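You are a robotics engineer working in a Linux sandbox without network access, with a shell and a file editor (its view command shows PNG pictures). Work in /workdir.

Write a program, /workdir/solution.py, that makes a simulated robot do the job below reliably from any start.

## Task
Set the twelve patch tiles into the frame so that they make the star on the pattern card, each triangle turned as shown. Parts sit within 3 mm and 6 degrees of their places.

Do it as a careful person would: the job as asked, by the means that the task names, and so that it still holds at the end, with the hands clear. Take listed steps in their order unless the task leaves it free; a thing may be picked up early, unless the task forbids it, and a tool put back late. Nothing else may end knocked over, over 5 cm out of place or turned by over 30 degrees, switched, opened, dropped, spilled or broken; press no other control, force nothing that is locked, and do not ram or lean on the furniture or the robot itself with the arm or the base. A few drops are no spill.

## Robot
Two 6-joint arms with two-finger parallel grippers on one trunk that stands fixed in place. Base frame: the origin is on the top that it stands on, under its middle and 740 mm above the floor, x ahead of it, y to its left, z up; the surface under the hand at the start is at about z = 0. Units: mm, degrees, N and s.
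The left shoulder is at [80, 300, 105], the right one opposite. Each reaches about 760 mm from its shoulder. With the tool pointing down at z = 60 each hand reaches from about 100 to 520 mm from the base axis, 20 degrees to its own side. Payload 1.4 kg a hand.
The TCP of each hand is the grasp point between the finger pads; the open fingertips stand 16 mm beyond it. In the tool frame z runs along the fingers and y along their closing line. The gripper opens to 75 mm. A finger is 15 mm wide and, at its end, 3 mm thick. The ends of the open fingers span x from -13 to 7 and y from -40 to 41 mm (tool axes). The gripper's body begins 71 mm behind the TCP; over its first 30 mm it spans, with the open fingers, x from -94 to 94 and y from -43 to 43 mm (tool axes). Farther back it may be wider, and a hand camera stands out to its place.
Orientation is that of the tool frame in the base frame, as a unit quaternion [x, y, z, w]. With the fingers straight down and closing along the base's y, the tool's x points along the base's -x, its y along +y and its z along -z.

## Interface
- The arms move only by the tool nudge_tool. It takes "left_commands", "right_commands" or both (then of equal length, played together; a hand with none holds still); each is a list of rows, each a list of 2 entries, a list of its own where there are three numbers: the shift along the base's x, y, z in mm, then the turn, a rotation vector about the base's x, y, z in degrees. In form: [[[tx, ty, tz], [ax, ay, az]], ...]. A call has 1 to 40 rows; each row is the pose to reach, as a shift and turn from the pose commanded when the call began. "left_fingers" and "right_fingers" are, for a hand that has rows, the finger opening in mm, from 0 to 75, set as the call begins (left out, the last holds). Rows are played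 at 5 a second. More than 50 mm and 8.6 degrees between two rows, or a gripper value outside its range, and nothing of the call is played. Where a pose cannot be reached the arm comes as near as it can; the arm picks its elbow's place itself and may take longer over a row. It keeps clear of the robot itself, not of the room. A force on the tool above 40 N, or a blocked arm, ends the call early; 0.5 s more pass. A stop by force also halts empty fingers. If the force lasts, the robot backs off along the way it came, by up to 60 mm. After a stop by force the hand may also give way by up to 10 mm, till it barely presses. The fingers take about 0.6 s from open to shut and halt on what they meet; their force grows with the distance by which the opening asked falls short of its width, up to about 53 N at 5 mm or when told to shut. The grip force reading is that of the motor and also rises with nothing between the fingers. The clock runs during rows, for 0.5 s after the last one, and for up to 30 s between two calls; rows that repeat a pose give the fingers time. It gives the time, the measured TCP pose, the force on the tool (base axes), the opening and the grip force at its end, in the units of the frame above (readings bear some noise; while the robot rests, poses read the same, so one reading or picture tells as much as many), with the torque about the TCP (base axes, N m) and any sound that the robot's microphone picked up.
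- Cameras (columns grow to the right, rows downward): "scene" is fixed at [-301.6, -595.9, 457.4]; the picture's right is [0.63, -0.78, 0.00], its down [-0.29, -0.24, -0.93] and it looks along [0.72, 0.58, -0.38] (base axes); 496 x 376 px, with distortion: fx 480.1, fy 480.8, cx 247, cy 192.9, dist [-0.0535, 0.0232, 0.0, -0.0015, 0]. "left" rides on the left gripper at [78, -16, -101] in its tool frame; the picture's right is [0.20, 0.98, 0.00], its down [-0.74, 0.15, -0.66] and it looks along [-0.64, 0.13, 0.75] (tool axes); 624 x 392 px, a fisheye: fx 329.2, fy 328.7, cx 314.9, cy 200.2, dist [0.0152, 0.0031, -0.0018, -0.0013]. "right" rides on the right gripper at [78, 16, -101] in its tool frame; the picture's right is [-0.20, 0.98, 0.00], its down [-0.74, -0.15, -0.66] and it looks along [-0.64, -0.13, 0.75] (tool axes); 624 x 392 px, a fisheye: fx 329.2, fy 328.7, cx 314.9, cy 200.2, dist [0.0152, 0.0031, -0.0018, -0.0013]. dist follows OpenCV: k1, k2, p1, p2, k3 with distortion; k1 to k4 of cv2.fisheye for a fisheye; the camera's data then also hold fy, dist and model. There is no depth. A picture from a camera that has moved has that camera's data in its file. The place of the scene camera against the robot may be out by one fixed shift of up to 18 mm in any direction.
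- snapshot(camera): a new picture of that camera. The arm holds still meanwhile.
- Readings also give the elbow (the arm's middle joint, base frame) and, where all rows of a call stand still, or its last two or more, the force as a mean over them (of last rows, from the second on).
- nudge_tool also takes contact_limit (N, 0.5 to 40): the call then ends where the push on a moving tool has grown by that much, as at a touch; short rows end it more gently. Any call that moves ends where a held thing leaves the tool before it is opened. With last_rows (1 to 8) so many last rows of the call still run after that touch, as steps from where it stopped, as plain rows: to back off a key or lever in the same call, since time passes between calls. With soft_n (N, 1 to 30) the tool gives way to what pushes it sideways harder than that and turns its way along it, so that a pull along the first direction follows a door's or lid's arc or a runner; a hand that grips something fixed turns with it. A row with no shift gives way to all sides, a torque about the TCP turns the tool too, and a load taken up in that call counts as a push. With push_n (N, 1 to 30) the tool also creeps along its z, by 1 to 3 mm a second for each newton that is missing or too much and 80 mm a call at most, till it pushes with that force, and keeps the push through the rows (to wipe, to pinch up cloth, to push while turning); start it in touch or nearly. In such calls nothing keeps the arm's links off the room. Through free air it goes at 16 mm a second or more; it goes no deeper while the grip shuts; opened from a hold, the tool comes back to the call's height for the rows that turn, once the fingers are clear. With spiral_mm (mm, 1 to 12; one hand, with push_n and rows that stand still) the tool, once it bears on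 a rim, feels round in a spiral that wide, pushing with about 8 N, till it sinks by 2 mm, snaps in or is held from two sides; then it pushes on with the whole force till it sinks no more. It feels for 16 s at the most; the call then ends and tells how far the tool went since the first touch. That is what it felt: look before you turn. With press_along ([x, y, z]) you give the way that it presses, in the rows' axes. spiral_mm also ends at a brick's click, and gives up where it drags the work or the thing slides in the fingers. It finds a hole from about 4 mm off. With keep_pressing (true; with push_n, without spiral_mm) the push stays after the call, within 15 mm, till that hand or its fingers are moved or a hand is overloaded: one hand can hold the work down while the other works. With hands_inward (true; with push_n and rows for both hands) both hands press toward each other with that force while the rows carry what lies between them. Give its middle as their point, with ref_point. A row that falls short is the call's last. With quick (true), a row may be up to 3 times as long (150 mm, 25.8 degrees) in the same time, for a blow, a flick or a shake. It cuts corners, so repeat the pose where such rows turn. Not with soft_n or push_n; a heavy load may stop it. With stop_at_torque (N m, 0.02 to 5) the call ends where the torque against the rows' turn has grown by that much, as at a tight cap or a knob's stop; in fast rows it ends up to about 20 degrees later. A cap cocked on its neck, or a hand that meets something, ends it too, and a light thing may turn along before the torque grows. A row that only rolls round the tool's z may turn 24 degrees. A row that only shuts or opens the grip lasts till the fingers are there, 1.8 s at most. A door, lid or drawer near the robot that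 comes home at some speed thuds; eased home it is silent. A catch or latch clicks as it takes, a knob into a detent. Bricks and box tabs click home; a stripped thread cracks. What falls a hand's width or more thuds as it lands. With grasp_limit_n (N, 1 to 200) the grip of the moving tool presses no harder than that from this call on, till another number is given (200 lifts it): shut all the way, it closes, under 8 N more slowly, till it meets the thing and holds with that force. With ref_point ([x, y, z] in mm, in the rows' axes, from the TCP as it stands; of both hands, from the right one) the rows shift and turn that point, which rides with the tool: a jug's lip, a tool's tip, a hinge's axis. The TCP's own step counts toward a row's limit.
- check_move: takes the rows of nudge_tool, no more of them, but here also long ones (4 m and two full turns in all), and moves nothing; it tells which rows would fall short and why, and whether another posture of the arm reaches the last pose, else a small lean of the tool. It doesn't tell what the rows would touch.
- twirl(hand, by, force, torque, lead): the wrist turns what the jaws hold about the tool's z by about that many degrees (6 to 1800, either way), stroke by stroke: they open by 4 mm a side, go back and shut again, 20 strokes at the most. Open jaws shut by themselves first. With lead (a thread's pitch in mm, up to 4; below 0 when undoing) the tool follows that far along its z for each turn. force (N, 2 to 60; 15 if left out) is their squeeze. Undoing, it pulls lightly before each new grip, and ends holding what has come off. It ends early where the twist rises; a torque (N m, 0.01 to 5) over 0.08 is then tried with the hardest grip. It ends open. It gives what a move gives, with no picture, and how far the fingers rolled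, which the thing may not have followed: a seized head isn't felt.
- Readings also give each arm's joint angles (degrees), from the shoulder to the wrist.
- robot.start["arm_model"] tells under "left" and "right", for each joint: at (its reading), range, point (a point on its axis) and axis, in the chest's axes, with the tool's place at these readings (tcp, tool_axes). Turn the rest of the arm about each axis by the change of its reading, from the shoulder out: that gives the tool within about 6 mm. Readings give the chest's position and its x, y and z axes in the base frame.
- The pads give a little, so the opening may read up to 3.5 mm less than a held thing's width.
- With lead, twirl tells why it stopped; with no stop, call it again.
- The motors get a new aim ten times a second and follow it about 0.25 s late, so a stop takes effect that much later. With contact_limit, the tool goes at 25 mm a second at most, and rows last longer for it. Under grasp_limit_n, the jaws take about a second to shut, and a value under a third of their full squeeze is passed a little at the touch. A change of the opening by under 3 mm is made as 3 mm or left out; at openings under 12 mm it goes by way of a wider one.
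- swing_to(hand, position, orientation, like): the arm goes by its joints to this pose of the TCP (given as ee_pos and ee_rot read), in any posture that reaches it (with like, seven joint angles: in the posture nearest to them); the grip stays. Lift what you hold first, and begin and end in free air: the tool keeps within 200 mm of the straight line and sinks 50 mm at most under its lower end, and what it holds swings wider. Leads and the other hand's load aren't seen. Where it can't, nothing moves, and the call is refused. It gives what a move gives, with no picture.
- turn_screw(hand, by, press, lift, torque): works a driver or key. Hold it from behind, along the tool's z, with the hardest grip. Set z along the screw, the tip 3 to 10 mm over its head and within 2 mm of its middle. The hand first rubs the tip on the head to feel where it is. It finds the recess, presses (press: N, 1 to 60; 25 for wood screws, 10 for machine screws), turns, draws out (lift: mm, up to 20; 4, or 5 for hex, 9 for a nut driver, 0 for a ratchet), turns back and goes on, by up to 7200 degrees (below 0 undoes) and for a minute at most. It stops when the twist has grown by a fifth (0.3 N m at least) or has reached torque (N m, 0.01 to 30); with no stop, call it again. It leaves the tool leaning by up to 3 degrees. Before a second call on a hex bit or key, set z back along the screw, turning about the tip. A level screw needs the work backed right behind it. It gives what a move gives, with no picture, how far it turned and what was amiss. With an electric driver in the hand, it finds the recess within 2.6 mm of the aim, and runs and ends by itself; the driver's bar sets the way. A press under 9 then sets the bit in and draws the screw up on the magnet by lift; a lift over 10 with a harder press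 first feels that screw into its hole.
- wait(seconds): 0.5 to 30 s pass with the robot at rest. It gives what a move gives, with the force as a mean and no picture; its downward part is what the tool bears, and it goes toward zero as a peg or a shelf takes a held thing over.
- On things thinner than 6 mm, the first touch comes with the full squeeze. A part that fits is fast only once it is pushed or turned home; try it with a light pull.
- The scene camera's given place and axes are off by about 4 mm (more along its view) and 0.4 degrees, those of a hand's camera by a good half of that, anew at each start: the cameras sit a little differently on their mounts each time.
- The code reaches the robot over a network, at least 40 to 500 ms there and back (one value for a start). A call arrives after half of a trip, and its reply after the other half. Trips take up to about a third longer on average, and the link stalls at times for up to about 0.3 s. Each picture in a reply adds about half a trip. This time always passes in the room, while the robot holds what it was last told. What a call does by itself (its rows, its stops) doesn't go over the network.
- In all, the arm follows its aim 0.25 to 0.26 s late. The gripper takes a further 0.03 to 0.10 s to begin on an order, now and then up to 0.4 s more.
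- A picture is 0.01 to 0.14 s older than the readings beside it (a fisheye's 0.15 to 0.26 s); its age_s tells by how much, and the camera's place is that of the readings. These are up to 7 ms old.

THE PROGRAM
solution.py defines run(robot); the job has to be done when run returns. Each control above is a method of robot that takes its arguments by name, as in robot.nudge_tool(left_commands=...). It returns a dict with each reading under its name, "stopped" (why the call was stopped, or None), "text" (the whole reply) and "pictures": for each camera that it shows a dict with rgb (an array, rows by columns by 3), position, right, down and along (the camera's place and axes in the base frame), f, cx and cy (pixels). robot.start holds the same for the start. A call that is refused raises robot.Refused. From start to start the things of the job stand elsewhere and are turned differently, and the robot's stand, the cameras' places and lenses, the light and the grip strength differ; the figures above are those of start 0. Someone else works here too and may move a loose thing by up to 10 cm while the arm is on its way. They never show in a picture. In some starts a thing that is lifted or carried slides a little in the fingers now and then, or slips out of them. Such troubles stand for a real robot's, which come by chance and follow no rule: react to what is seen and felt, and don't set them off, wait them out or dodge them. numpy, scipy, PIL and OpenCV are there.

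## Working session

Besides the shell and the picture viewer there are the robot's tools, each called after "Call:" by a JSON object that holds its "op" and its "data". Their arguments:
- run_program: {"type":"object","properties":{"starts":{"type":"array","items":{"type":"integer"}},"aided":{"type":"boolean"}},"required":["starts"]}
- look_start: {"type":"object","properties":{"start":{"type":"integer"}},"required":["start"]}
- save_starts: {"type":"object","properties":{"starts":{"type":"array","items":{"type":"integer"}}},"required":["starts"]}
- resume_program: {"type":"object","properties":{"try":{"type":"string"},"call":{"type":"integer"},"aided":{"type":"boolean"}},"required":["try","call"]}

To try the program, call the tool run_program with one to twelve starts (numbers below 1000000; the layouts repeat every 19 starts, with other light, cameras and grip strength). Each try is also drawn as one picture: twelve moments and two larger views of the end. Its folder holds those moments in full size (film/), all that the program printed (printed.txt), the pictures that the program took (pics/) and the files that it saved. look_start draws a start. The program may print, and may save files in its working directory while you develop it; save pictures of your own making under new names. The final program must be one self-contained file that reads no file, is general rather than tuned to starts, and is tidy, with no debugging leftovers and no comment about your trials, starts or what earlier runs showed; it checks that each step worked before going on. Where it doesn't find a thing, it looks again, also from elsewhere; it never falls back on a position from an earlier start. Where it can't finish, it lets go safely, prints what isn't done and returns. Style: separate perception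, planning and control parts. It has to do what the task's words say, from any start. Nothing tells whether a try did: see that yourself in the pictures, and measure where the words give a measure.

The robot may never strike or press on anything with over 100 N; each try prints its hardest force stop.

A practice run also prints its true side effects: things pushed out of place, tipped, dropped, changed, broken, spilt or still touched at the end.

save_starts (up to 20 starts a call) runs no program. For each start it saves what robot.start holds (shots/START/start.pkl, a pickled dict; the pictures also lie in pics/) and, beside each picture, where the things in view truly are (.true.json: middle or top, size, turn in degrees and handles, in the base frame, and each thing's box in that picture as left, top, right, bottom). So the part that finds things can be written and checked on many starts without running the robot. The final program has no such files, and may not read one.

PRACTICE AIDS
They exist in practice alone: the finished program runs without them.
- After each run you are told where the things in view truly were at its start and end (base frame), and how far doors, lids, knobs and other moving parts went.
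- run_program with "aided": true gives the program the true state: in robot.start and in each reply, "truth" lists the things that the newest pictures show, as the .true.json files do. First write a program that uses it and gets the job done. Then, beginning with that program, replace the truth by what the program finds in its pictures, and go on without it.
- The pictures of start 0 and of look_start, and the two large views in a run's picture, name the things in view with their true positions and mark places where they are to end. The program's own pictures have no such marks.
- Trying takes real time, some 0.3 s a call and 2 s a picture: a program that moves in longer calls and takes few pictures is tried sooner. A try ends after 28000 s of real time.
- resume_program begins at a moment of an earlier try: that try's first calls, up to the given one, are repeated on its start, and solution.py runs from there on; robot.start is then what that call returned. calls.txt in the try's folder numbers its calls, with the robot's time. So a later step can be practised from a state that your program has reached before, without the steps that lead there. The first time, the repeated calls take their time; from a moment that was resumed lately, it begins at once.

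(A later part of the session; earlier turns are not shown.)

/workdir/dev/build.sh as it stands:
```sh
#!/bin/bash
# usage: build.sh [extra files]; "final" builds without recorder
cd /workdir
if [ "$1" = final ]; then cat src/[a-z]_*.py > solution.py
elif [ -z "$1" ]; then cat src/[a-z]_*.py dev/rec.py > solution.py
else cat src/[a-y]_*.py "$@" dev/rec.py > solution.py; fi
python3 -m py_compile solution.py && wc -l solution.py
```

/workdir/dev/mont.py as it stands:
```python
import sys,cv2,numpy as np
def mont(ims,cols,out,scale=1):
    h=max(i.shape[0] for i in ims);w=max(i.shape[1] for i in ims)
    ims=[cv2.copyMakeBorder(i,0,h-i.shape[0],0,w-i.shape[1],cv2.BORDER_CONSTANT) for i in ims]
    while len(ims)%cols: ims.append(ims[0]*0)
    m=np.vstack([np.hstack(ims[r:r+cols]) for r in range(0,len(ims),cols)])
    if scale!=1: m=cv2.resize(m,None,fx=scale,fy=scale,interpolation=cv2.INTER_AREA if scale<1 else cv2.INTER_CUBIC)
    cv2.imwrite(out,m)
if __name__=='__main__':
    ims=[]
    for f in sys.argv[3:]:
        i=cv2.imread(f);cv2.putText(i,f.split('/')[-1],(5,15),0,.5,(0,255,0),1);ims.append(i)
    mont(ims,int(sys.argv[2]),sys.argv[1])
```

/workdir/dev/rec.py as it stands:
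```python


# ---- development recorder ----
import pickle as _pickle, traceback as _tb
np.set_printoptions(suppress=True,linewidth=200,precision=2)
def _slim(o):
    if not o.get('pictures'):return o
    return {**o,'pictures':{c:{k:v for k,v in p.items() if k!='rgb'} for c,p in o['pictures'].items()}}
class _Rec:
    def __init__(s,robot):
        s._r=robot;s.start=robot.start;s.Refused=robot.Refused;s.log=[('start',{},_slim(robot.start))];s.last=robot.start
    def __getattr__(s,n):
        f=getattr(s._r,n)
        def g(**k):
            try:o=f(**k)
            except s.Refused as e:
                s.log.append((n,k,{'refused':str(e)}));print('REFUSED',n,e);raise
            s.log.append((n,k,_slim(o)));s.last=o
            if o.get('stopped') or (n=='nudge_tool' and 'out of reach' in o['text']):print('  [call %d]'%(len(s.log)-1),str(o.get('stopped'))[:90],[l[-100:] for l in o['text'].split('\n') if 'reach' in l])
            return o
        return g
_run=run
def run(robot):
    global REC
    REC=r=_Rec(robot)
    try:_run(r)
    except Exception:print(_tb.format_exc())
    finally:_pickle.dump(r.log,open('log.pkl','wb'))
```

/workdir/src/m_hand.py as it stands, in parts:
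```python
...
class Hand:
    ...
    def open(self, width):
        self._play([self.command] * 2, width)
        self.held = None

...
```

Call:
{"op": "run_program", "data": {"starts": [7]}}

```text
start 7: the program ran to its end; ended at 80 s after 41 calls; force stops 0; side effects: star blue2 is still touched; picture: runs/009_start7/film.png
truly, at the start (base frame, mm): red patch tile middle [404.0, -210.0, 18.0], turned 46.0 degrees; blue patch tile middle [428.0, -299.0, 18.0], turned -68.0 degrees; blue patch tile middle [350.0, 153.0, 18.0], turned -173.0 degrees; red patch tile middle [208.0, 355.0, 18.0], turned 99.0 degrees; blue patch tile middle [224.0, 180.0, 18.0], turned 99.0 degrees; blue patch tile middle [324.0, -296.0, 18.0], turned 113.0 degrees; red patch tile middle [452.0, 293.0, 17.0], turned 124.0 degrees; blue patch tile middle [180.0, -239.0, 18.0], turned -3.0 degrees; blue patch tile middle [231.0, -396.0, 18.0], turned -113.0 degrees; red patch tile middle [383.0, -384.0, 18.0], turned 174.0 degrees; blue patch tile middle [372.0, 304.0, 18.0], turned 13.0 degrees; blue patch tile middle [281.0, 280.0, 18.0], turned 35.0 degrees; label feeder middle [281.0, 310.0, -84.0], turned -90.0 degrees; patch frame middle [295.0, -20.0, 23.0], turned -90.0 degrees; purple work board middle [295.0, -20.0, 4.0], turned -90.0 degrees; star pattern card middle [594.0, 3.0, 133.0], turned -83.0 degrees
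truly, at the end (base frame, mm): red patch tile middle [404.0, -210.0, 18.0], turned 46.0 degrees; blue patch tile middle [428.0, -299.0, 18.0], turned -68.0 degrees; blue patch tile middle [265.0, 70.0, 28.0], turned -90.0 degrees; red patch tile middle [208.0, 355.0, 18.0], turned 99.0 degrees; blue patch tile middle [224.0, 180.0, 18.0], turned 99.0 degrees; blue patch tile middle [324.0, -296.0, 18.0], turned 113.0 degrees; red patch tile middle [452.0, 293.0, 17.0], turned 124.0 degrees; blue patch tile middle [180.0, -239.0, 18.0], turned -3.0 degrees; blue patch tile middle [231.0, -396.0, 18.0], turned -113.0 degrees; red patch tile middle [383.0, -384.0, 18.0], turned 174.0 degrees; blue patch tile middle [372.0, 304.0, 18.0], turned 13.0 degrees; blue patch tile middle [281.0, 280.0, 18.0], turned 35.0 degrees; patch frame middle [295.0, -20.0, 23.0], turned -90.0 degrees; purple work board middle [295.0, -20.0, 4.0], turned -90.0 degrees; label feeder middle [281.0, 310.0, -84.0], turned -90.0 degrees; star pattern card middle [594.0, 3.0, 133.0], turned -83.0 degrees
left A (1, 3) hover [-0.7  0.8 12.6  0.2  0.1 -0. ] -> Traceback (most recent call last):
  File "solution.py", line 1590, in run
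    try:_run(r)
        ~~~~^^^
  File "solution.py", line 1549, in run
    ok, txt = state(hand, cell, turns)
              ~~~~~^^^^^^^^^^^^^^^^^^^
  File "solution.py", line 1526, in state
    return ok, '%s %s F%s' % ('IN ' if ok else 'rim', np.round(m, 1), np.round(robot.last[hand.side + '_contact_force']))
                                                                               ~~~~~~~~~~^^^^^^^^^^^^^^^^^^^^^^^^^^^^^^
KeyError: 'left_contact_force'
```

```bash
cd /workdir; sed -i "s/s.log.append((n,k,_slim(o)));s.last=o/s.log.append((n,k,_slim(o)));s.last=o if 'left_contact_force' in o else s.last/" dev/rec.py; dev/build.sh src/z_job.py dev/e5.py
```

```text
1592 solution.py
```

Call:
{"op": "run_program", "data": {"starts": [7], "aided": true}}

```text
start 7: the program ran to its end; ended at 541 s after 335 calls; force stops 0; side effects: none; picture: runs/010_start7/film.png
truly, at the start (base frame, mm): red patch tile middle [404.0, -210.0, 18.0], turned 46.0 degrees; blue patch tile middle [428.0, -299.0, 18.0], turned -68.0 degrees; blue patch tile middle [350.0, 153.0, 18.0], turned -173.0 degrees; red patch tile middle [208.0, 355.0, 18.0], turned 99.0 degrees; blue patch tile middle [224.0, 180.0, 18.0], turned 99.0 degrees; blue patch tile middle [324.0, -296.0, 18.0], turned 113.0 degrees; red patch tile middle [452.0, 293.0, 17.0], turned 124.0 degrees; blue patch tile middle [180.0, -239.0, 18.0], turned -3.0 degrees; blue patch tile middle [231.0, -396.0, 18.0], turned -113.0 degrees; red patch tile middle [383.0, -384.0, 18.0], turned 174.0 degrees; blue patch tile middle [372.0, 304.0, 18.0], turned 13.0 degrees; blue patch tile middle [281.0, 280.0, 18.0], turned 35.0 degrees; label feeder middle [281.0, 310.0, -84.0],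 turned -90.0 degrees; patch frame middle [295.0, -20.0, 23.0], turned -90.0 degrees; purple work board middle [295.0, -20.0, 4.0], turned -90.0 degrees; star pattern card middle [594.0, 3.0, 133.0], turned -83.0 degrees
truly, at the end (base frame, mm): red patch tile middle [404.0, -210.0, 18.0], turned 46.0 degrees; blue patch tile middle [428.0, -299.0, 18.0], turned -68.0 degrees; blue patch tile middle [384.0, 9.0, 28.0], turned -90.0 degrees; red patch tile middle [208.0, 355.0, 18.0], turned 99.0 degrees; blue patch tile middle [224.0, 180.0, 18.0], turned 99.0 degrees; blue patch tile middle [324.0, -296.0, 18.0], turned 113.0 degrees; red patch tile middle [454.0, 293.0, 17.0], turned 123.0 degrees; blue patch tile middle [180.0, -239.0, 18.0], turned -3.0 degrees; blue patch tile middle [231.0, -396.0, 18.0], turned -113.0 degrees; red patch tile middle [383.0, -384.0, 18.0], turned 174.0 degrees; blue patch tile middle [372.0, 304.0, 18.0], turned 13.0 degrees; blue patch tile middle [281.0, 280.0, 18.0], turned 35.0 degrees; label feeder middle [281.0, 310.0, -84.0], turned -90.0 degrees; patch frame middle [295.0, -20.0, 23.0], turned -90.0 degrees; purple work board middle [295.0, -20.0, 4.0], turned -90.0 degrees; grooved post middle [321.0, 354.0, -278.0], turned -82.0 degrees
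   0.6 -0.1] F[ 2. -3.  4.] frame [-0.2 -0.2  0. ]
left B (2, 3) hover [-0.5 -1.  13.1 -0.   0.5  0.2] -> IN  [-0.6 -0.9  0.6 -0.2  0.2 -0.1] F[ 2. -2.  5.] frame [-0.1  0.2  0. ]
left A (2, 2) hover [-0.6  0.7 13.4 -0.2  0.3 -0.1] -> IN  [-0.1 -0.6  0.5  0.1  0.3 -0.3] F[-0.  1.  4.] frame [-0.1  0.1 -0. ]
left A (2, 3) hover [-1.4 -0.5 14.3 -0.1 -0.2  0.1] -> IN  [ 0.1 -0.2  0.9 -0.   0.6  0.2] F[-2.  1.  1.] frame [0.  0.2 0. ]
left B (1, 3) hover [ 0.2 -0.1 13.   0.1  0.3  0.1] -> rim [ 2.8 -2.2  7.  -1.  -1.2 -0. ] F[-2.  1. 21.] frame [ 0.6 -0.   0.1]
  [call 223] stopped in row 2 (left hand): it sank and bears again, or is held from two sides; the comm []
      spiral 5.3s IN  [-1.1 -1.1  0.8 -0.1 -0.  -0.2] F[ 2. -2.  4.] frame [0.3 0.1 0.1] clock: 382.4
left A (2, 3) hover [-1.  -0.4 12.3 -0.1  0.4 -0.2] -> IN  [-0.5 -1.   0.7 -0.1  0.6 -0.3] F[-2.  2.  3.] frame [ 0.1  0.1 -0. ]
left A (1, 1) hover [ 0.   0.2 12.6  0.2  0.2  0.1] -> IN  [-0.3 -0.2  0.9  0.3  0.8  0.1] F[-1.  1.  4.] frame [ 0.1 -0.3 -0. ]
left B (1, 3) hover [ 0.1 -0.3 13.6 -0.1  0.   0.1] -> IN  [-1.  -0.8  0.8  0.   0.5 -0.2] F[ 1. -0.  6.] frame [ 0.2 -0.3 -0. ]
left A (2, 3) hover [ 0.1  0.9 12.6  0.2  0.5  0. ] -> IN  [-0.4 -0.6  0.5  0.1  0.2 -0.3] F[ 3. -2.  5.] frame [-0.4  0.2  0.1]
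left A (0, 2) hover [-0.9  0.6 12.8  0.4  0.3  0.1] -> IN  [ 0.1 -1.   0.6  0.4  0.1 -0. ] F[0. 0. 1.] frame [-0.1  0.3 -0. ]
left B (1, 1) hover [-0.7  0.3 11.6 -0.  -0.3  0.2] -> rim [ 3.5 -1.3  7.  -0.8 -1.2 -0.4] F[-2.  2. 12.] frame [0. 0. 0.]
  [call 267] stopped in row 2 (left hand): it sank and bears again, or is held from two sides; the comm []
      spiral 9.7s IN  [-0.8  0.6  1.1 -1.3 -0.1 -0.2] F[ 0. -0.  1.] frame [-0.2 -0.3 -0. ] 
left A (0, 2) hover [-0.6 -1.  12.8 -0.2 -0.1 -0. ] -> IN  [-0.6 -0.9  0.4 -0.1  0.  -0.1] F[ 1. -2.  5.] frame [0.5 0.1 0.1]
left A (1, 3) hover [ 1.4  0.2 12.4  0.2 -0.   0.3] -> IN  [-0.5 -0.9  0.7 -0.1  0.5 -0.1] F[ 2. -1.  5.] frame [-0.2 -0.2 -0.1]
left B (3, 2) hover [-0.5  0.8 10.1 -0.   0.2 -0.2] -> IN  [-0.1  0.6  1.  -0.4  0.6  0.3] F[-4.  3. -1.] frame [-0.4 -0.  -0.1]
left A (0, 2) hover [ 0.6 -0.4 12.9  0.1 -0.2  0.3] -> IN  [-0.5 -0.5  0.4 -0.1  0.1 -0.2] F[ 1. -2.  5.] frame [0.5 0.1 0.1]
left A (1, 2) hover [-0.5  0.4 12.9 -0.1  0.3 -0.1] -> IN  [-0.6 -0.3  0.6  0.   0.6 -0.2] F[0. 1. 3.] frame [0.  0.1 0. ]
left B (1, 2) hover [-1.1 -1.  12.9  0.   0.3 -0.1] -> IN  [-0.7 -0.7  0.5 -0.3  0.   0.2] F[-2.  1.  4.] frame [-0.1  0.2  0.1]
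```

```bash
cd /workdir; cat runs/010_start7/printed.txt | cut -c1-170; python3 - <<'EOF'
import pickle
L=pickle.load(open('runs/010_start7/log.pkl','rb'))
for i in (223,267):
    print(L[i][1]);print(L[i][2]['stopped']);print(L[i][2]['text'][-700:])
EOF
```

```text
left A (1, 3) hover [-0.1  1.2 12.5  0.4 -0.4  0.1] -> IN  [-0.4 -1.1  0.7  0.   0.4  0. ] F[-0.  1.  3.] frame [ 0.4  0.1 -0. ]
left A (1, 3) hover [-0.4 -0.1 13.3  0.   0.1 -0. ] -> IN  [-0.6  0.3  0.7 -0.4  0.4  0.1] F[ 1. -1.  5.] frame [ 0.   0.1 -0. ]
left B (2, 2) hover [ 0.8  0.6 12.6  0.2  0.  -0.1] -> IN  [-0.8  0.4  0.5 -0.1  0.3 -0.1] F[-1.  2.  3.] frame [0.1 0.1 0.1]
left A (3, 2) hover [ 0.3  0.2 11.  -0.  -0.   0.1] -> IN  [-0.6  0.6  0.7  0.1  0.4 -0.1] F[ 2. -2.  2.] frame [-0.2 -0.1 -0. ]
left A (0, 1) hover [ 0.4 -0.7 14.1 -0.1 -0.5 -0.1] -> IN  [-0.2 -0.2  0.5 -0.1  0.5  0.3] F[-1.  1.  2.] frame [-0.  -0.1  0. ]
left B (0, 2) hover [-0.1 -0.  13.  -0.3 -0.3  0. ] -> rim [-0.1 -0.3  4.3 -0.2 -7.5 -0. ] F[-3.  2. 11.] frame [0.2 0.1 0. ]
      spiral 17.3s IN  [-2.3 -0.   2.5  1.  -4.3 -0.1] F[ 5. -0. 12.] frame [-0.8 -0.2 -0. ] clock: 143.0
left A (2, 3) hover [-1.4 -1.  11.2  0.1  0.6 -0. ] -> IN  [-0.4 -0.3  0.9 -0.2  0.6  0.1] F[-0. -1.  3.] frame [-0.2  0.1 -0. ]
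left A (3, 2) hover [-0.6  0.5 12.2  0.2  0.1 -0.2] -> IN  [-0.  -0.9  0.6 -0.1  0.2  0.1] F[ 3. -2.  5.] frame [ 0.   0.2 -0. ]
left B (1, 1) hover [-0.7  0.  13.6 -0.2 -0.   0.2] -> rim [ 2.6  0.8  6.9 -0.4 -1.4 -0.1] F[-1.  2. 12.] frame [-0.2 -0.1 -0. ]
      spiral 17.2s rim [ 2.8  1.   7.4 -0.3 -0.1 -0.9] F[-4.  5.  8.] frame [ 0.7 -0.5 -0.2] 
left A (1, 1) hover [-0.4  0.1 11.4 -0.2  0.2  0.2] -> IN  [-0.4 -0.4  1.2 -0.3  0.4  0.1] F[-0. -0.  2.] frame [-0.2  0.4  0.1]
left A (2, 3) hover [ 0.4 -0.5 13.5 -0.1 -0.1  0.2] -> IN  [-0.2 -0.4  0.8 -0.2  0.2  0.1] F[ 1. -1.  3.] frame [-0.1 -0.1  0. ]
left B (1, 2) hover [-0.7  0.4 12.7  0.4  0.1 -0.2] -> rim [ 4.3 -3.3  7.2 -1.6 -1.6  0.5] F[-0.  1. 18.] frame [-0.1 -0.3 -0. ]
      spiral 17.4s rim [ 4.5 -3.   7.9  0.1  1.2 -0.3] F[-2.  4.  6.] frame [-0.1 -0.5 -0.1] 
left A (1, 1) hover [ 0.2  0.8 12.5  0.3 -0.2 -0.1] -> IN  [-0.5 -0.7  1.1  0.   0.9 -0.2] F[1. 0. 4.] frame [ 0.3 -0.   0.1]
left A (2, 3) hover [ 0.3 -0.6 13.5 -0.2 -0.1  0.1] -> IN  [ 0.1 -0.4  0.6  0.2  0.5 -0.1] F[ 2. -2.  6.] frame [-0.3 -0.   0.1]
left B (1, 1) hover [ 0.6 -0.7 11.5 -0.1 -0.2  0.1] -> IN  [-0.7 -0.6  0.7 -0.2 -0.2  0.3] F[ 2. -2.  3.] frame [ 0.1  0.3 -0. ]
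left A (1, 2) hover [ 0.3 -0.4 14.3 -0.2 -0.1  0. ] -> IN  [-0.   0.1  0.7 -0.2  0.4 -0.1] F[ 1. -2.  3.] frame [ 0.1  0.  -0. ]
left A (2, 1) hover [-0.5  0.4 12.6 -0.1  0.  -0.2] -> IN  [-0.  -0.1  1.5 -0.2 -0.2 -0.1] F[-1. -2.  1.] frame [-0.2  0.2 -0. ]
left B (1, 3) hover [-0.1  0.2 12.3 -0.   0.  -0.1] -> rim [ 0.  -1.   5.  -0.5 -6.2  0. ] F[-1.  2. 12.] frame [-0.  -0.5 -0. ]
      spiral 17.4s IN  [-1.9  0.1  2.1  0.3 -3.1 -0.2] F[ 5. -1. 11.] frame [-0.9 -0.7 -0.1] 
left A (0, 1) hover [-0.1 -0.4 12.5  0.1  0.2 -0.4] -> IN  [-0.2 -0.2  0.5 -0.3  0.3  0.2] F[ 1. -4.  5.] frame [-0.1 -0.1  0. ]
left A (0, 1) hover [-0.9  0.  13.8  0.2  0.4 -0. ] -> IN  [-0.7 -0.1  0.8  0.   0.6 -0.1] F[ 2. -3.  4.] frame [-0.2 -0.2  0. ]
left B (2, 3) hover [-0.5 -1.  13.1 -0.   0.5  0.2] -> IN  [-0.6 -0.9  0.6 -0.2  0.2 -0.1] F[ 2. -2.  5.] frame [-0.1  0.2  0. ]
left A (2, 2) hover [-0.6  0.7 13.4 -0.2  0.3 -0.1] -> IN  [-0.1 -0.6  0.5  0.1  0.3 -0.3] F[-0.  1.  4.] frame [-0.1  0.1 -0. ]
left A (2, 3) hover [-1.4 -0.5 14.3 -0.1 -0.2  0.1] -> IN  [ 0.1 -0.2  0.9 -0.   0.6  0.2] F[-2.  1.  1.] frame [0.  0.2 0. ]
left B (1, 3) hover [ 0.2 -0.1 13.   0.1  0.3  0.1] -> rim [ 2.8 -2.2  7.  -1.  -1.2 -0. ] F[-2.  1. 21.] frame [ 0.6 -0.   0.1]
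  [call 223] stopped in row 2 (left hand): it sank and bears again, or is held from two sides; the comm []
      spiral 5.3s IN  [-1.1 -1.1  0.8 -0.1 -0.  -0.2] F[ 2. -2.  4.] frame [0.3 0.1 0.1] clock: 382.4
left A (2, 3) hover [-1.  -0.4 12.3 -0.1  0.4 -0.2] -> IN  [-0.5 -1.   0.7 -0.1  0.6 -0.3] F[-2.  2.  3.] frame [ 0.1  0.1 -0. ]
left A (1, 1) hover [ 0.   0.2 12.6  0.2  0.2  0.1] -> IN  [-0.3 -0.2  0.9  0.3  0.8  0.1] F[-1.  1.  4.] frame [ 0.1 -0.3 -0. ]
left B (1, 3) hover [ 0.1 -0.3 13.6 -0.1  0.   0.1] -> IN  [-1.  -0.8  0.8  0.   0.5 -0.2] F[ 1. -0.  6.] frame [ 0.2 -0.3 -0. ]
left A (2, 3) hover [ 0.1  0.9 12.6  0.2  0.5  0. ] -> IN  [-0.4 -0.6  0.5  0.1  0.2 -0.3] F[ 3. -2.  5.] frame [-0.4  0.2  0.1]
left A (0, 2) hover [-0.9  0.6 12.8  0.4  0.3  0.1] -> IN  [ 0.1 -1.   0.6  0.4  0.1 -0. ] F[0. 0. 1.] frame [-0.1  0.3 -0. ]
left B (1, 1) hover [-0.7  0.3 11.6 -0.  -0.3  0.2] -> rim [ 3.5 -1.3  7.  -0.8 -1.2 -0.4] F[-2.  2. 12.] frame [0. 0. 0.]
  [call 267] stopped in row 2 (left hand): it sank and bears again, or is held from two sides; the comm []
      spiral 9.7s IN  [-0.8  0.6  1.1 -1.3 -0.1 -0.2] F[ 0. -0.  1.] frame [-0.2 -0.3 -0. ] 
left A (0, 2) hover [-0.6 -1.  12.8 -0.2 -0.1 -0. ] -> IN  [-0.6 -0.9  0.4 -0.1  0.  -0.1] F[ 1. -2.  5.] frame [0.5 0.1 0.1]
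left A (1, 3) hover [ 1.4  0.2 12.4  0.2 -0.   0.3] -> IN  [-0.5 -0.9  0.7 -0.1  0.5 -0.1] F[ 2. -1.  5.] frame [-0.2 -0.2 -0.1]
left B (3, 2) hover [-0.5  0.8 10.1 -0.   0.2 -0.2] -> IN  [-0.1  0.6  1.  -0.4  0.6  0.3] F[-4.  3. -1.] frame [-0.4 -0.  -0.1]
left A (0, 2) hover [ 0.6 -0.4 12.9  0.1 -0.2  0.3] -> IN  [-0.5 -0.5  0.4 -0.1  0.1 -0.2] F[ 1. -2.  5.] frame [0.5 0.1 0.1]
left A (1, 2) hover [-0.5  0.4 12.9 -0.1  0.3 -0.1] -> IN  [-0.6 -0.3  0.6  0.   0.6 -0.2] F[0. 1. 3.] frame [0.  0.1 0. ]
left B (1, 2) hover [-1.1 -1.  12.9  0.   0.3 -0.1] -> IN  [-0.7 -0.7  0.5 -0.3  0.   0.2] F[-2.  1.  4.] frame [-0.1  0.2  0.1]
{'left_commands': [[[0.0, 0.0, 0.0], [0.0, 0.0, 0.0]], [[0.0, 0.0, 0.0], [0.0, 0.0, 0.0]]], 'push_n': 8, 'spiral_mm': 4, 'press_along': [0, 0, -1]}
stopped in row 2 (left hand): it sank and bears again, or is held from two sides; the commanded pose is now the measured one
, 365.1]
right_ee_pos: [267.3, -346.8, 117.4]
right_ee_rot: [0.085, 0.996, 0.001, -0.032]
right_contact_force: [-0.5, 0.0, -0.2]
right_mean force: [0.05, -0.02, 0.12]
right_wrist_torque: [-0.02, 0.0, 0.0]
right_gripper_width: 0.0
right_finger_force: 40.9
right_joint angles: [-12.0, 0.0, 0.0, 107.1, 76.5, 90.3, -2.3]
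right_elbow: [79.0, -304.1, 369.0]
left joints allow a turn about the tool's z of: [170.0, -70.0]
the left tool went since the first touch: [-2.8, 1.2, -6.7]
chest position: [-0.1, -0.1, 105.0]
chest axes: [[1.0, 0.0, 0.0], [0.0, 1.0, 0.0], [0.0, 0.0, 1.0]]
stopped in row 2 (left hand): it sank and bears again, or is held from two sides; the commanded pose is now the measured one
{'left_commands': [[[0.0, 0.0, 0.0], [0.0, 0.0, 0.0]], [[0.0, 0.0, 0.0], [0.0, 0.0, 0.0]]], 'push_n': 8, 'spiral_mm': 4, 'press_along': [0, 0, -1]}
stopped in row 2 (left hand): it sank and bears again, or is held from two sides; the commanded pose is now the measured one
 331.0]
right_ee_pos: [267.3, -346.8, 117.4]
right_ee_rot: [0.085, 0.996, 0.001, -0.032]
right_contact_force: [0.7, -0.2, 0.2]
right_mean force: [0.01, 0.05, 0.18]
right_wrist_torque: [-0.01, 0.03, -0.02]
right_gripper_width: 0.0
right_finger_force: 40.6
right_joint angles: [-12.0, 0.0, 0.0, 107.1, 76.5, 90.3, -2.3]
right_elbow: [79.0, -304.1, 369.0]
left joints allow a turn about the tool's z of: [180.0, -60.0]
the left tool went since the first touch: [-3.0, 2.1, -6.4]
chest position: [-0.1, -0.1, 105.0]
chest axes: [[1.0, 0.0, 0.0], [0.0, 1.0, 0.0], [0.0, 0.0, 1.0]]
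stopped in row 2 (left hand): it sank and bears again, or is held from two sides; the commanded pose is now the measured one
```

```bash
cd /workdir; for s in 3 6 7 8; do echo == $s; grep -v ' look \|shut\|pick True\|insert\|put_back' /tmp/trace_8_$s.txt | cut -c1-110; done
```

```text
== 3
   4   find_frame True
   4   read_card
   6   survey
  19   find_frame True
  19   survey
  27   survey
  47   survey
  47 MOVE right blue [ 312.7 -358.4   27.8] yaw -26 tilt 0.3 None -> (3, 1) 2 pitch 0
  69 MOVE right blue [ 443.4 -402.    28.1] yaw -49 tilt 0.4 None -> (3, 2) 1 pitch 10
 100 MOVE right blue [ 396.6 -101.4   28. ] yaw 179 tilt 1.2 None -> (3, 2) 1 pitch 10
 103   pick False
 103 MOVE right blue [ 239.  -393.    27.6] yaw 111 tilt 0.4 None -> (3, 2) 1 pitch 10
 133 MOVE right blue [ 442.9 -402.4   28. ] yaw -49 tilt 0.7 None -> (3, 2) 1 pitch 0
 149 MOVE right blue [ 356.5 -450.8   27.4] yaw -154 tilt 0.4 None -> (2, 0) 0 pitch 0
 182 MOVE right red [ 179.3 -239.1   26.1] yaw 81 tilt 0.3 None -> (2, 1) 2 pitch 0
 185   travel failed [ 179.6 -237.4   77. ]
 185   pick False
 185 MOVE right blue [ 356.7 -451.4   29. ] yaw -155 tilt 0.9 None -> (2, 0) 0 pitch 10
 208 MOVE right blue [ 335.1 -166.5   41. ] yaw -1 tilt 9.8 None -> (2, 0) 0 pitch 0
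 238 MOVE right blue [ 334.8 -167.3   39.7] yaw -2 tilt 7.5 None -> (1, 0) 1 pitch 0
 266 MOVE right blue [ 238.2 -392.5   27.2] yaw 111 tilt 0.3 None -> (2, 0) 0 pitch 0
 290 MOVE right red [ 179.7 -239.2   25.9] yaw 81 tilt 0.4 None -> (2, 1) 2 pitch 15
 294   travel failed [ 177.3 -239.1   79.6]
 294   pick False
 294 MOVE right red [ 443.9 -257.    26.6] yaw -66 tilt 0.2 None -> (2, 1) 2 pitch 0
 310 MOVE right red [ 179.7 -239.2   25.9] yaw 81 tilt 0.4 None -> (1, 1) 1 pitch 15
 326 MOVE left blue [302.6 292.2  28.7] yaw -122 tilt 0.3 None -> (2, 3) 3 pitch 0
 351 MOVE left red [460.5 294.9  22.7] yaw -102 tilt 1.2 None -> (2, 2) 3 pitch 10
 368 MOVE left blue [209.3 155.8  24.8] yaw 133 tilt 0.2 None -> (1, 3) 2 pitch 0
 391 MOVE left red [383.4 232.1  26.9] yaw 73 tilt 0.9 None -> (1, 2) 0 pitch 0
 424 MOVE left red [381.1 233.7  26. ] yaw 74 tilt 0.3 None -> (1, 2) 0 pitch 10
 454 MOVE left red [381.7 228.8  26.6] yaw 74 tilt 0.3 None -> (1, 2) 0 pitch 10
 486 MOVE left red [381.3 230.2  26.7] yaw 75 tilt 0.7 None -> (1, 2) 0 pitch 0
 504 MOVE left blue [219.7 265.9  25.9] yaw 171 tilt 1.2 None -> (0, 2) 0 pitch 0
 538 MOVE left blue [394.1 117.8  25.1] yaw -0 tilt 0.6 None -> (0, 2) 0 pitch 0
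 566 MOVE left blue [219.2 265.6  28.1] yaw 172 tilt 0.6 None -> (0, 1) 3 pitch 0
 598   inspect True
== 6
   4   find_frame True
   4   read_card
   6   survey
  19   find_frame True
  19   survey
  27   survey
  47   survey
  50 MOVE left blue [287.8 213.5  27.3] yaw 77 tilt 0.8 None -> (3, 2) 1 pitch 0
  74 MOVE left blue [240.3 324.3  27. ] yaw 92 tilt 0.5 None -> (2, 3) 3 pitch 0
 108 MOVE left blue [380.2 352.2  26.3] yaw -102 tilt 0.5 None -> (2, 3) 3 pitch 0
 139 MOVE left blue [377.5 189.6  25.3] yaw 1 tilt 1.0 None -> (2, 3) 3 pitch 10
 162 MOVE left red [459.5 300.7  25.1] yaw -67 tilt 13.6 None -> (2, 2) 3 pitch 18
 165   sight_tile False
 165   pick False
 165 MOVE left red [459.5 300.7  25.1] yaw -67 tilt 13.6 None -> (2, 2) 3 pitch 25
 168   sight_tile False
 168   pick False
 168 MOVE left red [459.5 300.7  25.1] yaw -67 tilt 13.6 None -> (2, 2) 3 pitch 25
 173   sight_tile False
 198 MOVE left red [459.9 304.   24.3] yaw -68 tilt 12.4 None -> (2, 2) 3 pitch 10
 201   sight_tile False
 201   pick False
 201 MOVE left blue [382.9 353.5  26.4] yaw -101 tilt 1.3 None -> (1, 3) 2 pitch 0
 223 MOVE left red [335.9 287.4  27.3] yaw 94 tilt 0.5 None -> (1, 1) 1 pitch 0
 241 MOVE left red [459.9 304.   24.3] yaw -68 tilt 12.4 None -> (1, 2) 0 pitch 25
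 246   sight_tile False
 273 MOVE left red [461.4 309.   24.6] yaw -67 tilt 11.8 None -> (1, 2) 0 pitch 15
 291 MOVE left blue [238.7 325.   27.1] yaw 94 tilt 0.5 None -> (0, 2) 0 pitch 0
 309 MOVE right blue [ 417.1 -278.4   27.3] yaw 43 tilt 0.8 None -> (3, 1) 2 pitch 0
 338 MOVE right blue [ 276.4 -284.7   26.5] yaw -113 tilt 0.7 None -> (2, 0) 0 pitch 0
 371 MOVE right red [ 393.6 -196.4   26.8] yaw -102 tilt 0.1 None -> (2, 1) 2 pitch 0
 387 MOVE right blue [ 433.9 -377.9   26.3] yaw -83 tilt 1.2 None -> (2, 0) 0 pitch 0
 420 MOVE right red [ 361.6 -397.5   27.3] yaw -165 tilt 0.4 None -> (2, 2) 3 pitch 0
 449 MOVE right blue [ 432.  -376.9   27.4] yaw -83 tilt 0.5 None -> (2, 0) 0 pitch 10
 477   line_up False
 482 MOVE right red [324.4 -49.5  34.3] yaw -178 tilt 0.8 None -> (2, 1) 2 pitch 0
 485   pick False
 485 MOVE right blue [ 432.5 -379.3   27.6] yaw -84 tilt 0.9 None -> (2, 0) 0 pitch 10
 521   line_up False
 526 MOVE right blue [ 431.7 -382.8   27.5] yaw -84 tilt 0.6 None -> (2, 0) 0 pitch 18
 557 MOVE right red [323.9 -48.6  33.7] yaw -179 tilt 0.7 None -> (2, 1) 2 pitch 0
 560   pick False
 560 MOVE right blue [ 431.9 -383.5   28.1] yaw -84 tilt 0.9 None -> (2, 0) 0 pitch 18
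 581   line_up False
 586 MOVE right blue [ 173.  -395.1   26.7] yaw -30 tilt 0.7 None -> (2, 0) 0 pitch 15
 608 MOVE right blue [ 433.3 -384.4   27.6] yaw -84 tilt 0.7 None -> (1, 0) 1 pitch 0
 639 MOVE right blue [ 277.5 -285.8   26.5] yaw -113 tilt 0.5 None -> (0, 1) 3 pitch 0
 669 MOVE right blue [ 277.4 -286.5   28.1] yaw -114 tilt 0.4 None -> (0, 1) 3 pitch 0
 699 MOVE right blue [ 277.  -285.1   27.3] yaw -114 tilt 0.5 None -> (0, 1) 3 pitch 10
 733 MOVE right blue [ 276.  -287.4   27.6] yaw -115 tilt 0.5 None -> (0, 1) 3 pitch 10
 756 MOVE right blue [202.9 -50.   40.8] yaw -89 tilt 9.4 None -> (0, 1) 3 pitch 10
 761   sight_tile False
 803   inspect True
== 7
   4   find_frame True
   4   read_card
   6   survey
  19   find_frame True
  19   survey
  27   survey
  47   survey
  60 MOVE left blue [354.6 157.1  27.6] yaw 8 tilt 0.7 None -> (3, 2) 1 pitch 10
  91 MOVE left blue [375.  309.5  25.6] yaw -167 tilt 0.2 None -> (3, 2) 1 pitch 10
  94   sight_tile False
  94   pick False
  94 MOVE left blue [397.2 247.1  26.1] yaw -168 tilt 0.6 None -> (3, 2) 1 pitch 10
 126 MOVE left blue [283.2 282.9  28.4] yaw -144 tilt 0.7 None -> (3, 2) 1 pitch 0
 158 MOVE left blue [227.1 182.5  26.4] yaw -80 tilt 0.5 None -> (2, 3) 3 pitch 0
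 188 MOVE left blue [395.1 246.8  28. ] yaw -167 tilt 0.7 None -> (2, 3) 3 pitch 0
 205 MOVE left red [455.  301.3  26.5] yaw -54 tilt 15.9 None -> (2, 2) 3 pitch 18
 208   sight_tile False
 208   pick False
 208 MOVE left red [455.  301.3  26.5] yaw -54 tilt 15.9 None -> (2, 2) 3 pitch 25
 236 MOVE left blue [281.4 284.3  27.4] yaw -144 tilt 0.2 None -> (1, 3) 2 pitch 0
 258 MOVE left red [208.5 358.9  26.1] yaw -80 tilt 0.7 None -> (1, 2) 0 pitch 0
 288 MOVE left red [207.5 361.2  29.2] yaw -80 tilt 1.1 None -> (1, 2) 0 pitch 10
 316 MOVE left blue [345.5 149.9  32.7] yaw 9 tilt 3.5 None -> (0, 2) 0 pitch 0
 346 MOVE left blue [351.3 159.4  27.1] yaw 8 tilt 0.2 None -> (0, 2) 0 pitch 0
 377 MOVE left blue [351.7 156.8  27.9] yaw 8 tilt 0.6 None -> (0, 2) 0 pitch 10
 408 MOVE left blue [352.7 156.3  27. ] yaw 8 tilt 0.2 None -> (0, 2) 0 pitch 10
 424 MOVE left blue [224.7 184.5  25.9] yaw -79 tilt 0.5 None -> (0, 1) 3 pitch 0
 454 MOVE left blue [224.8 185.3  27.3] yaw -80 tilt 0.4 None -> (0, 1) 3 pitch 0
 484 MOVE right blue [215.    9.1  25.2] yaw 2 tilt 1.5 None -> (3, 2) 1 pitch 10
 488   pick False
 488 MOVE right blue [ 440.4 -294.1   26.8] yaw 113 tilt 0.4 None -> (3, 1) 2 pitch 10
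 518 MOVE right blue [ 438.4 -291.6   26.5] yaw 113 tilt 0.2 None -> (3, 1) 2 pitch 10
 541 MOVE right blue [ 333.5 -292.5   26.4] yaw -67 tilt 0.4 None -> (3, 2) 1 pitch 10
 571 MOVE right blue [ 190.9 -238.2   26. ] yaw 178 tilt 3.0 None -> (3, 2) 1 pitch 18
 573   cannot follow
 573   pick False
 573 MOVE right blue [ 334.1 -293.2   27. ] yaw -67 tilt 0.2 None -> (3, 2) 1 pitch 18
 610   line_up False
 615 MOVE right blue [ 190.9 -238.2   26. ] yaw 178 tilt 3.0 None -> (3, 2) 1 pitch 25
 618   cannot follow
 618   pick False
 618 MOVE right blue [ 332.9 -294.8   27.4] yaw -69 tilt 0.1 None -> (3, 2) 1 pitch 25
 640   line_up False
 645 MOVE right blue [ 332.3 -295.3   27.5] yaw -68 tilt 0.4 None -> (2, 0) 0 pitch 0
 661 MOVE right red [ 414.2 -205.5   26.7] yaw -133 tilt 0.7 None -> (2, 1) 2 pitch 0
 693 MOVE right red [ 411.5 -205.7   27. ] yaw -133 tilt 0.0 None -> (2, 1) 2 pitch 10
 724 MOVE right blue [ 190.9 -238.2   26. ] yaw 178 tilt 3.0 None -> (3, 2) 1 pitch 10
 754 MOVE right blue [ 242.4 -393.1   27.9] yaw 67 tilt 0.4 None -> (3, 2) 1 pitch 10
 776 MOVE right red [ 409.2 -202.4   26.8] yaw -132 tilt 0.1 None -> (2, 1) 2 pitch 18
 807 MOVE right red [ 393.7 -380.4   27.2] yaw -6 tilt 0.1 None -> (2, 1) 2 pitch 0
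 823 MOVE right blue [ 186.1 -235.7   26.1] yaw 177 tilt 0.8 None -> (1, 0) 1 pitch 10
 839 MOVE right blue [ 271.  -105.7   40.1] yaw 91 tilt 9.4 None -> (1, 0) 1 pitch 0
 870 MOVE right red [ 407.4 -202.    26.4] yaw -132 tilt 0.4 None -> (1, 1) 1 pitch 15
 887 MOVE left blue [225.  185.2  27.8] yaw -79 tilt 0.6 None -> (0, 1) 3 pitch 10
 909   line_up False
 914 MOVE left blue [223.6 187.3  26.9] yaw -79 tilt 0.4 None -> (0, 1) 3 pitch 10
 951   inspect True
== 8
   4   find_frame True
   4   read_card
   6   survey
  19   find_frame True
  19   survey
  25 MOVE right blue [ 486.3 -357.1   27.3] yaw 133 tilt 0.5 None -> (3, 1) 2 pitch 10
  44 MOVE right blue [ 387.6 -368.4   26. ] yaw -16 tilt 0.6 None -> (2, 0) 0 pitch 0
  61 MOVE right red [ 484.5 -215.4   24.8] yaw 80 tilt 0.9 None -> (2, 1) 2 pitch 10
  94 MOVE right red [ 236.  -278.9   24.7] yaw 26 tilt 0.3 None -> (2, 1) 2 pitch 0
 124 MOVE right red [ 481.8 -217.4   26.1] yaw 80 tilt 0.5 None -> (2, 1) 2 pitch 18
 154 MOVE right blue [ 317.7 -228.9   27.7] yaw 20 tilt 0.6 None -> (1, 0) 1 pitch 0
 184 MOVE right blue [ 316.6 -231.2   26.4] yaw 20 tilt 0.4 None -> (1, 0) 1 pitch 0
 206 MOVE right red [ 234.8 -280.9   25.7] yaw 26 tilt 0.2 None -> (1, 1) 1 pitch 0
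 238 MOVE right red [ 235.3 -278.9   27.2] yaw 26 tilt 0.5 None -> (2, 2) 3 pitch 10
 261 MOVE right red [ 483.1 -216.8   27.5] yaw 80 tilt 0.7 None -> (1, 1) 1 pitch 10
 290 MOVE right blue [ 269.3 -371.8   28. ] yaw -118 tilt 0.7 None -> (0, 1) 3 pitch 0
 312 MOVE left blue [338.6 172.9  27.3] yaw 7 tilt 0.7 None -> (3, 2) 1 pitch 10
 329 MOVE left blue [279.1 251.   27.8] yaw -73 tilt 1.7 None -> (2, 3) 3 pitch 0
 360 MOVE left blue [283.5 259.1  28.3] yaw -71 tilt 1.0 None -> (2, 3) 3 pitch 0
 392 MOVE left blue [282.3 257.3  27.3] yaw -71 tilt 0.4 None -> (2, 3) 3 pitch 10
 422 MOVE left blue [283.8 258.8  27.6] yaw -71 tilt 0.2 None -> (2, 3) 3 pitch 10
 453 MOVE left red [340.4 351.7  26.8] yaw -100 tilt 0.4 None -> (2, 1) 2 pitch 10
 475 MOVE left blue [281.3 259.2  27. ] yaw -71 tilt 0.7 None -> (2, 3) 3 pitch 18
 491 MOVE left blue [443.9 368.5  28.2] yaw -167 tilt 0.6 None -> (1, 3) 2 pitch 0
 513   line_up False
 516 MOVE left red [258.8 328.2  26. ] yaw -80 tilt 0.7 None -> (1, 2) 0 pitch 0
 544 MOVE left blue [446.8 202.8  26.3] yaw 172 tilt 0.3 None -> (0, 2) 0 pitch 0
 574 MOVE left blue [446.6 201.8  26.8] yaw 171 tilt 0.3 None -> (0, 2) 0 pitch 10
 614   inspect True
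```

```bash
cd /workdir; awk '$1>=185 && $1<=240' /tmp/trace_8_3.txt | cut -c1-200; echo; awk '$1>=740 && $1<=770' /tmp/trace_8_6.txt | cut -c1-200; echo; awk '$1>=823 && $1<=850' /tmp/trace_8_7.txt | cut -c1-200; cat dev/load.py
```

```text
 185   travel failed [ 179.6 -237.4   77. ]
 185   pick False
 185 MOVE right blue [ 356.7 -451.4   29. ] yaw -155 tilt 0.9 None -> (2, 0) 0 pitch 10
 188     look r 224_right [ 355.7 -445.8   78.4] frame False 0/0 seen 1 known 12 open 10  F [-3.2  2.  -0.6]
 190     look r 226_right [ 356.1 -448.7   36.5] frame False 0/0 seen 1 known 12 open 10  F [ 0.4 -0.2 -0.1]
 192     shut 42.9
 193   pick True
 195     look r 231_right [ 337.7 -172.3   76.8] frame True 398/415 s1.1 seen 1 known 11 open 10 held[-2.9 -0.1  6.6] rel[ 2.  -2.1 34.  -0.1 -0.2 -0.3] F [ 1.6  0.6 -0.9]
 197     look r 233_right [ 336.3 -169.6   55.1] frame True 385/406 s1.2 seen 1 known 11 open 10 held[-2.3 -0.1  6.1] rel[ 0.6 -0.1 12.8 -0.2  0.1 -0.1] F [-0.2 -0.6 -0.3]
 199     look r 236_right [ 332.7 -168.5   47.8] frame False 210/385 seen 0 known 11 open 10 held[-2.5 -0.1  6.1] rel[-3.   1.1  5.6 -0.4  0.4 -0.3] F [-2.7 -0.2 21.9]
 201     look r 238_right [ 333.7 -169.9   75.5] frame True 414/435 s1.3 seen 1 known 11 open 10 held[-2.8 -0.2  6.4] rel[-2.1  0.5 33.1 -0.  -0.1  0.1] F [-2.6 -1.  -0.7]
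 203     look r 240_right [ 336.3 -170.7   55.2] frame True 379/404 s1.3 seen 1 known 11 open 10 held[-2.5 -0.1  6.1] rel[ 0.7 -0.7 13.  -0.2  0.1  0.1] F [-1.6 -0.6 -0.7]
 205     look r 242_right [ 334.1 -169.2   45.4] frame True 353/374 s2.2 seen 0 known 11 open 10 held[-2.3 -0.2  5.9] rel[-1.   0.1  3.4  9.9  0.3  0.2] F [ 0.7 -3.2 14.4]
 205   insert True
 208     look r 245_right [ 334.8 -168.5   72.2] frame True 416/461 s1.3 seen 2 known 12 open 10  F [ 0.7  0.6 -0.8]
 208 MOVE right blue [ 335.1 -166.5   41. ] yaw -1 tilt 9.8 None -> (2, 0) 0 pitch 0
 211     look r 248_right [ 333.3 -172.1   76.9] frame True 276/281 s1.0 seen 2 known 12 open 10  F [ 0.9  0.3 -0.2]
 213     look r 251_right [ 333.5 -166.6   47.4] frame True 216/229 s1.2 seen 2 known 12 open 10  F [ 0.8 -0.2  2.2]
 214     shut 42.5
 215   pick True
 217     look r 255_right [ 334.  -165.8   78.6] frame True 246/246 s0.4 seen 1 known 11 open 10 held[-1.7  0.1  6.1] rel[ 0.2  0.2 35.7  0.2  0.3  0.4] F [-2.1 -1.5 -0.1]
 219     look r 257_right [ 334.5 -166.1   54.7] frame True 190/193 s1.1 seen 1 known 11 open 10 held[-1.6  0.1  6.1] rel[ 0.6 -0.3 11.9 -0.5 -0.  -0.2] F [ 1.  -1.   0.3]
 221     look r 259_right [ 335.  -168.4   49.1] frame True 169/175 s2.9 seen 1 known 11 open 10 held[-1.6  0.1  5.6] rel[ 1.3 -2.3  6.9 -1.   0.   0.7] F [ 1.  -0.2 21.5]
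 223     look r 261_right [ 332.4 -167.1   73.9] frame True 237/238 s1.9 seen 1 known 11 open 10 held[-1.7  0.1  5.8] rel[-1.1 -0.9 31.5 -0.3 -0.3  0.3] F [ 2.2  0.5 -0.5]
 225     look r 263_right [ 334.  -166.4   55.6] frame True 190/197 s1.3 seen 1 known 11 open 10 held[-1.6  0.1  5.6] rel[ 0.1 -0.2 13.3 -0.5 -0.3 -0.1] F [-0.8  0.3  0.5]
 227     look r 265_right [ 335.5 -163.6   49.5] frame True 189/200 s2.9 seen 1 known 11 open 10 held[-1.9  0.1  6. ] rel[ 2.2  2.4  6.9  1.7 -2.1 -0.2] F [ 0.3 -2.  21.3]
 229     look r 268_right [ 332.6 -165.8   74.6] frame True 246/247 s2.0 seen 1 known 11 open 10 held[-1.9  0.1  6. ] rel[-0.6  0.1 31.9  0.2  0.3 -0.1] F [-1.8 -0.8 -0.8]
 231     look r 270_right [ 332.9 -165.4   54.2] frame True 182/190 s0.7 seen 1 known 11 open 10 held[-1.8  0.1  5.8] rel[-0.5  0.6 11.6  0.   0.4 -0. ] F [-0.1 -0.3  1.5]
 233     look r 272_right [ 334.9 -168.7   49.1] frame True 177/181 s2.0 seen 1 known 11 open 10 held[-1.9  0.1  5.8] rel[ 1.8 -2.6  6.6 -0.5 -0.8  0.2] F [ 0.4 -0.3 18.6]
 233   insert False
 233   put_back
 238     look r 277_right [ 330.9 -165.8   71.8] frame True 272/303 s1.2 seen 2 known 12 open 10  F [-0.5 -0.8 -0.8]
 238 MOVE right blue [ 334.8 -167.3   39.7] yaw -2 tilt 7.5 None -> (1, 0) 1 pitch 0

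 740     shut 43.2
 741   pick True
 743     look r 805_right [203.4 -56.3  76.6] frame True 97/114 s1.1 seen 7 known 11 open 1 held[-2.6 -0.2  6.1] rel[ 0.1 -2.5 34.7 -0.8  0.4 -0.2] F [-0.8 -1.2 -0.4]
 745     look r 807_right [203.8 -53.2  53.4] frame True 71/95 s1.3 seen 7 known 11 open 1 held[-2.5 -0.2  6.1] rel[ 0.7  0.6 11.6 -0.3 -0.3 -0.3] F [-0.1 -1.  -0.2]
 747     look r 809_right [202.  -51.4  46.5] frame False 68/93 seen 6 known 11 open 1 held[-2.4 -0.1  6. ] rel[-1.2  2.4  4.9  2.6  0.2  0.7] F [-1.4 -2.7 17.5]
 749     look r 811_right [203.  -53.8  76.9] frame True 99/113 s0.9 seen 7 known 11 open 1 held[-1.2 -0.1  9.2] rel[-0.3 -1.  31.8  4.5  0.1  0.3] F [-1.  -2.4  0. ]
 751     look r 813_right [203.4 -53.1  58.1] frame True 91/105 s0.6 seen 8 known 11 open 1 held[-1.4 -0.1  9.5] rel[-0.  -0.7 12.5 -0.1  0.2  0.2] F [-0.3 -1.2  0.9]
 753     look r 815_right [202.2 -51.   48.7] frame True 72/91 s0.8 seen 7 known 11 open 1 held[-1.  -0.1  9.2] rel[-1.1  1.1  3.4 10.4  0.1  0.2] F [-0.4 -1.7 12.4]
 753   insert True
 756     look r 818_right [202.7 -49.4  70.8] frame True 93/126 s1.1 seen 9 known 12 open 1  F [ 0.8 -0.1 -0.6]
 756 MOVE right blue [202.9 -50.   40.8] yaw -89 tilt 9.4 None -> (0, 1) 3 pitch 10
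 759     look r 821_right [202.3 -61.4  78.6] frame True 94/109 s1.8 seen 9 known 12 open 1  F [1.  4.2 1. ]
 761     look r 823_right [204.7 -56.7  47.7] frame False 60/84 seen 3 known 12 open 1  F [-0.2 -0.4  1. ]
 761   sight_tile False
 762     shut 43.2
 763   pick True
 765     look r 827_right [205.8 -55.4  78.9] frame True 97/112 s1.2 seen 7 known 11 open 1 held[-3.9  0.   7.6] rel[ 2.2  0.  35.8 -0.3 -0.1 -0. ] F [-1.6 -3.4 -1.6]
 767     look r 829_right [203.9 -54.5  55.3] frame True 81/100 s1.0 seen 7 known 11 open 1 held[-4.2 -0.1  8.2] rel[ 0.4  1.5 11.8  0.1 -0.2 -0.1] F [1.  1.7 0.4]
 769     look r 831_right [202.  -55.3  49.1] frame False 67/90 seen 7 known 11 open 1 held[-4.5 -0.   8.6] rel[-1.7  1.2  5.2  1.9  0.4  0.6] F [ 0.1 -1.4 19.6]

 823     look r 883_right [332.2 -44.8  71.2] frame True 213/234 s1.0 seen 5 known 12 open 3  F [ 0.9  0.4 -0.5]
 823 MOVE right blue [ 186.1 -235.7   26.1] yaw 177 tilt 0.8 None -> (1, 0) 1 pitch 10
 826     look r 886_right [ 185.  -241.4   79.3] frame True 209/217 s1.8 seen 2 known 12 open 3  F [0.6 1.3 1.6]
 828     look r 888_right [ 184.4 -240.9   32.6] frame True 127/141 s2.2 seen 1 known 12 open 3  F [-1.1  1.1  1.5]
 829     shut 43.2
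 830   pick True
 832     look r 893_right [ 266.6 -106.2   79.2] frame True 131/146 s0.8 seen 5 known 11 open 3 held[-3.6  0.1  7.3] rel[-0.3 -0.7 36.3  0.1  0.2  0.1] F [-1.5 -2.2 -0.8]
 834     look r 895_right [ 267.1 -105.1   55.5] frame True 124/146 s1.0 seen 4 known 11 open 3 held[-3.5  0.1  7.3] rel[ 0.2  0.3 12.7  0.   0.1 -0.4] F [1.  0.  1.6]
 836     look r 897_right [ 267.7 -106.7   45.7] frame True 104/136 s2.5 seen 3 known 11 open 3 held[-3.1  0.1  6.9] rel[-0.2 -1.1  3.2 -0.1 -9.6  0.1] F [-2.  -0.4 15.7]
 836   insert True
 839     look r 900_right [ 267.1 -106.3   70.8] frame True 145/185 s1.0 seen 6 known 12 open 3  F [-0.5 -0.9 -0.7]
 839 MOVE right blue [ 271.  -105.7   40.1] yaw 91 tilt 9.4 None -> (1, 0) 1 pitch 0
 842     look r 903_right [ 266.5 -108.6   78.3] frame True 202/212 s1.4 seen 7 known 12 open 3  F [-0.8 -1.4 -0.2]
 844     look r 905_right [ 269.5 -107.    45.9] frame True 190/192 s1.7 seen 4 known 12 open 3  F [-0.5 -1.5  0.4]
 846     shut 43.2
 847   pick True
 849     look r 910_right [ 272.6 -108.5   79.5] frame True 230/236 s0.6 seen 5 known 11 open 3 held[-2.7  0.   6.6] rel[ 0.4 -0.4 36.6 -1.7 -0.2 -0.3] F [-1.9 -1.5 -1.7]
import glob,pickle,numpy as np,cv2
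from mont import mont
for _f in sorted(glob.glob('/workdir/src/[a-y]_*.py')): exec(compile(open(_f).read(),_f,'exec'))
np.set_printoptions(suppress=True,linewidth=200,precision=2)
def campose(pic): return Pose(pic['position'],Rotation.from_matrix(np.array([pic['right'],pic['down'],pic['along']]).T).as_matrix())
def toolpose(r,h): return Pose(r[h+'_ee_pos'],Rotation.from_quat(r[h+'_ee_rot']).as_matrix())
def dots(im,uv,col,sc=1,r=10):
    for a in np.reshape(uv,(-1,2)):
        if np.abs(a).max()<5000:cv2.circle(im,np.round(((a+.5)*sc-.5)*16).astype(int),r,col,-1,cv2.LINE_AA,4)
def sq(w,z=0,n=8):
    c=np.array([[-1,-1],[1,-1],[1,1],[-1,1.]])*w/2;t=np.linspace(0,1,n,endpoint=False)[:,None]
    P=np.vstack([c[i]*(1-t)+c[(i+1)%4]*t for i in range(4)]);return np.c_[P,np.full(len(P),z)]
def poly(im,uv,col,sc=1):
    cv2.polylines(im,[np.round(((uv+.5)*sc-.5)*16).astype(np.int32)],True,col,1,cv2.LINE_AA,4)
def snaps(run,start='*'):
    """(index, side, last reply, picture, truth) for each snapshot of a recorded run"""
    L=pickle.load(open(glob.glob('/workdir/runs/%03d_start%s/log.pkl'%(run,start))[0],'rb'));st=last=L[0][2];out=[]
    for i,(n,k,o) in enumerate(L[1:],1):
        if n=='snapshot':out.append((i,k['camera'],last,o['pictures'][k['camera']],o.get('truth')))
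        elif 'left_ee_pos' in o:last=o
    return st,out
def bgr(v,sc=1):
    im=np.ascontiguousarray(np.clip(v.rgb[...,::-1],0,255).astype(np.uint8))
    return cv2.resize(im,None,fx=sc,fy=sc,interpolation=cv2.INTER_CUBIC) if sc!=1 else im
def PP(t): return None if t is None else Pose(*t)
def looks(run,start):
    L=pickle.load(open('/tmp/looks_%s_%s.pkl'%(run,start),'rb'))
    for l in L:
        for k in('mount','camera','tool','reading','wframe','frame','sheld','command'):l[k]=PP(l[k])
        if l['held']:l['held']=Tile(l['held'][0],PP(l['held'][1]))
        for k in('tiles_before','seen'):l[k]=[Tile(c,PP(p),seat=s) for c,p,s in l[k]]
        l['name']='%s_%s/%s'%(run,start,l['file'].split('/')[-1][:-4])
    return L
def view_of(l): return View({**l['pic'],'rgb':cv2.imread(l['file'])[...,::-1]},l['mount'],l['opening'])
```

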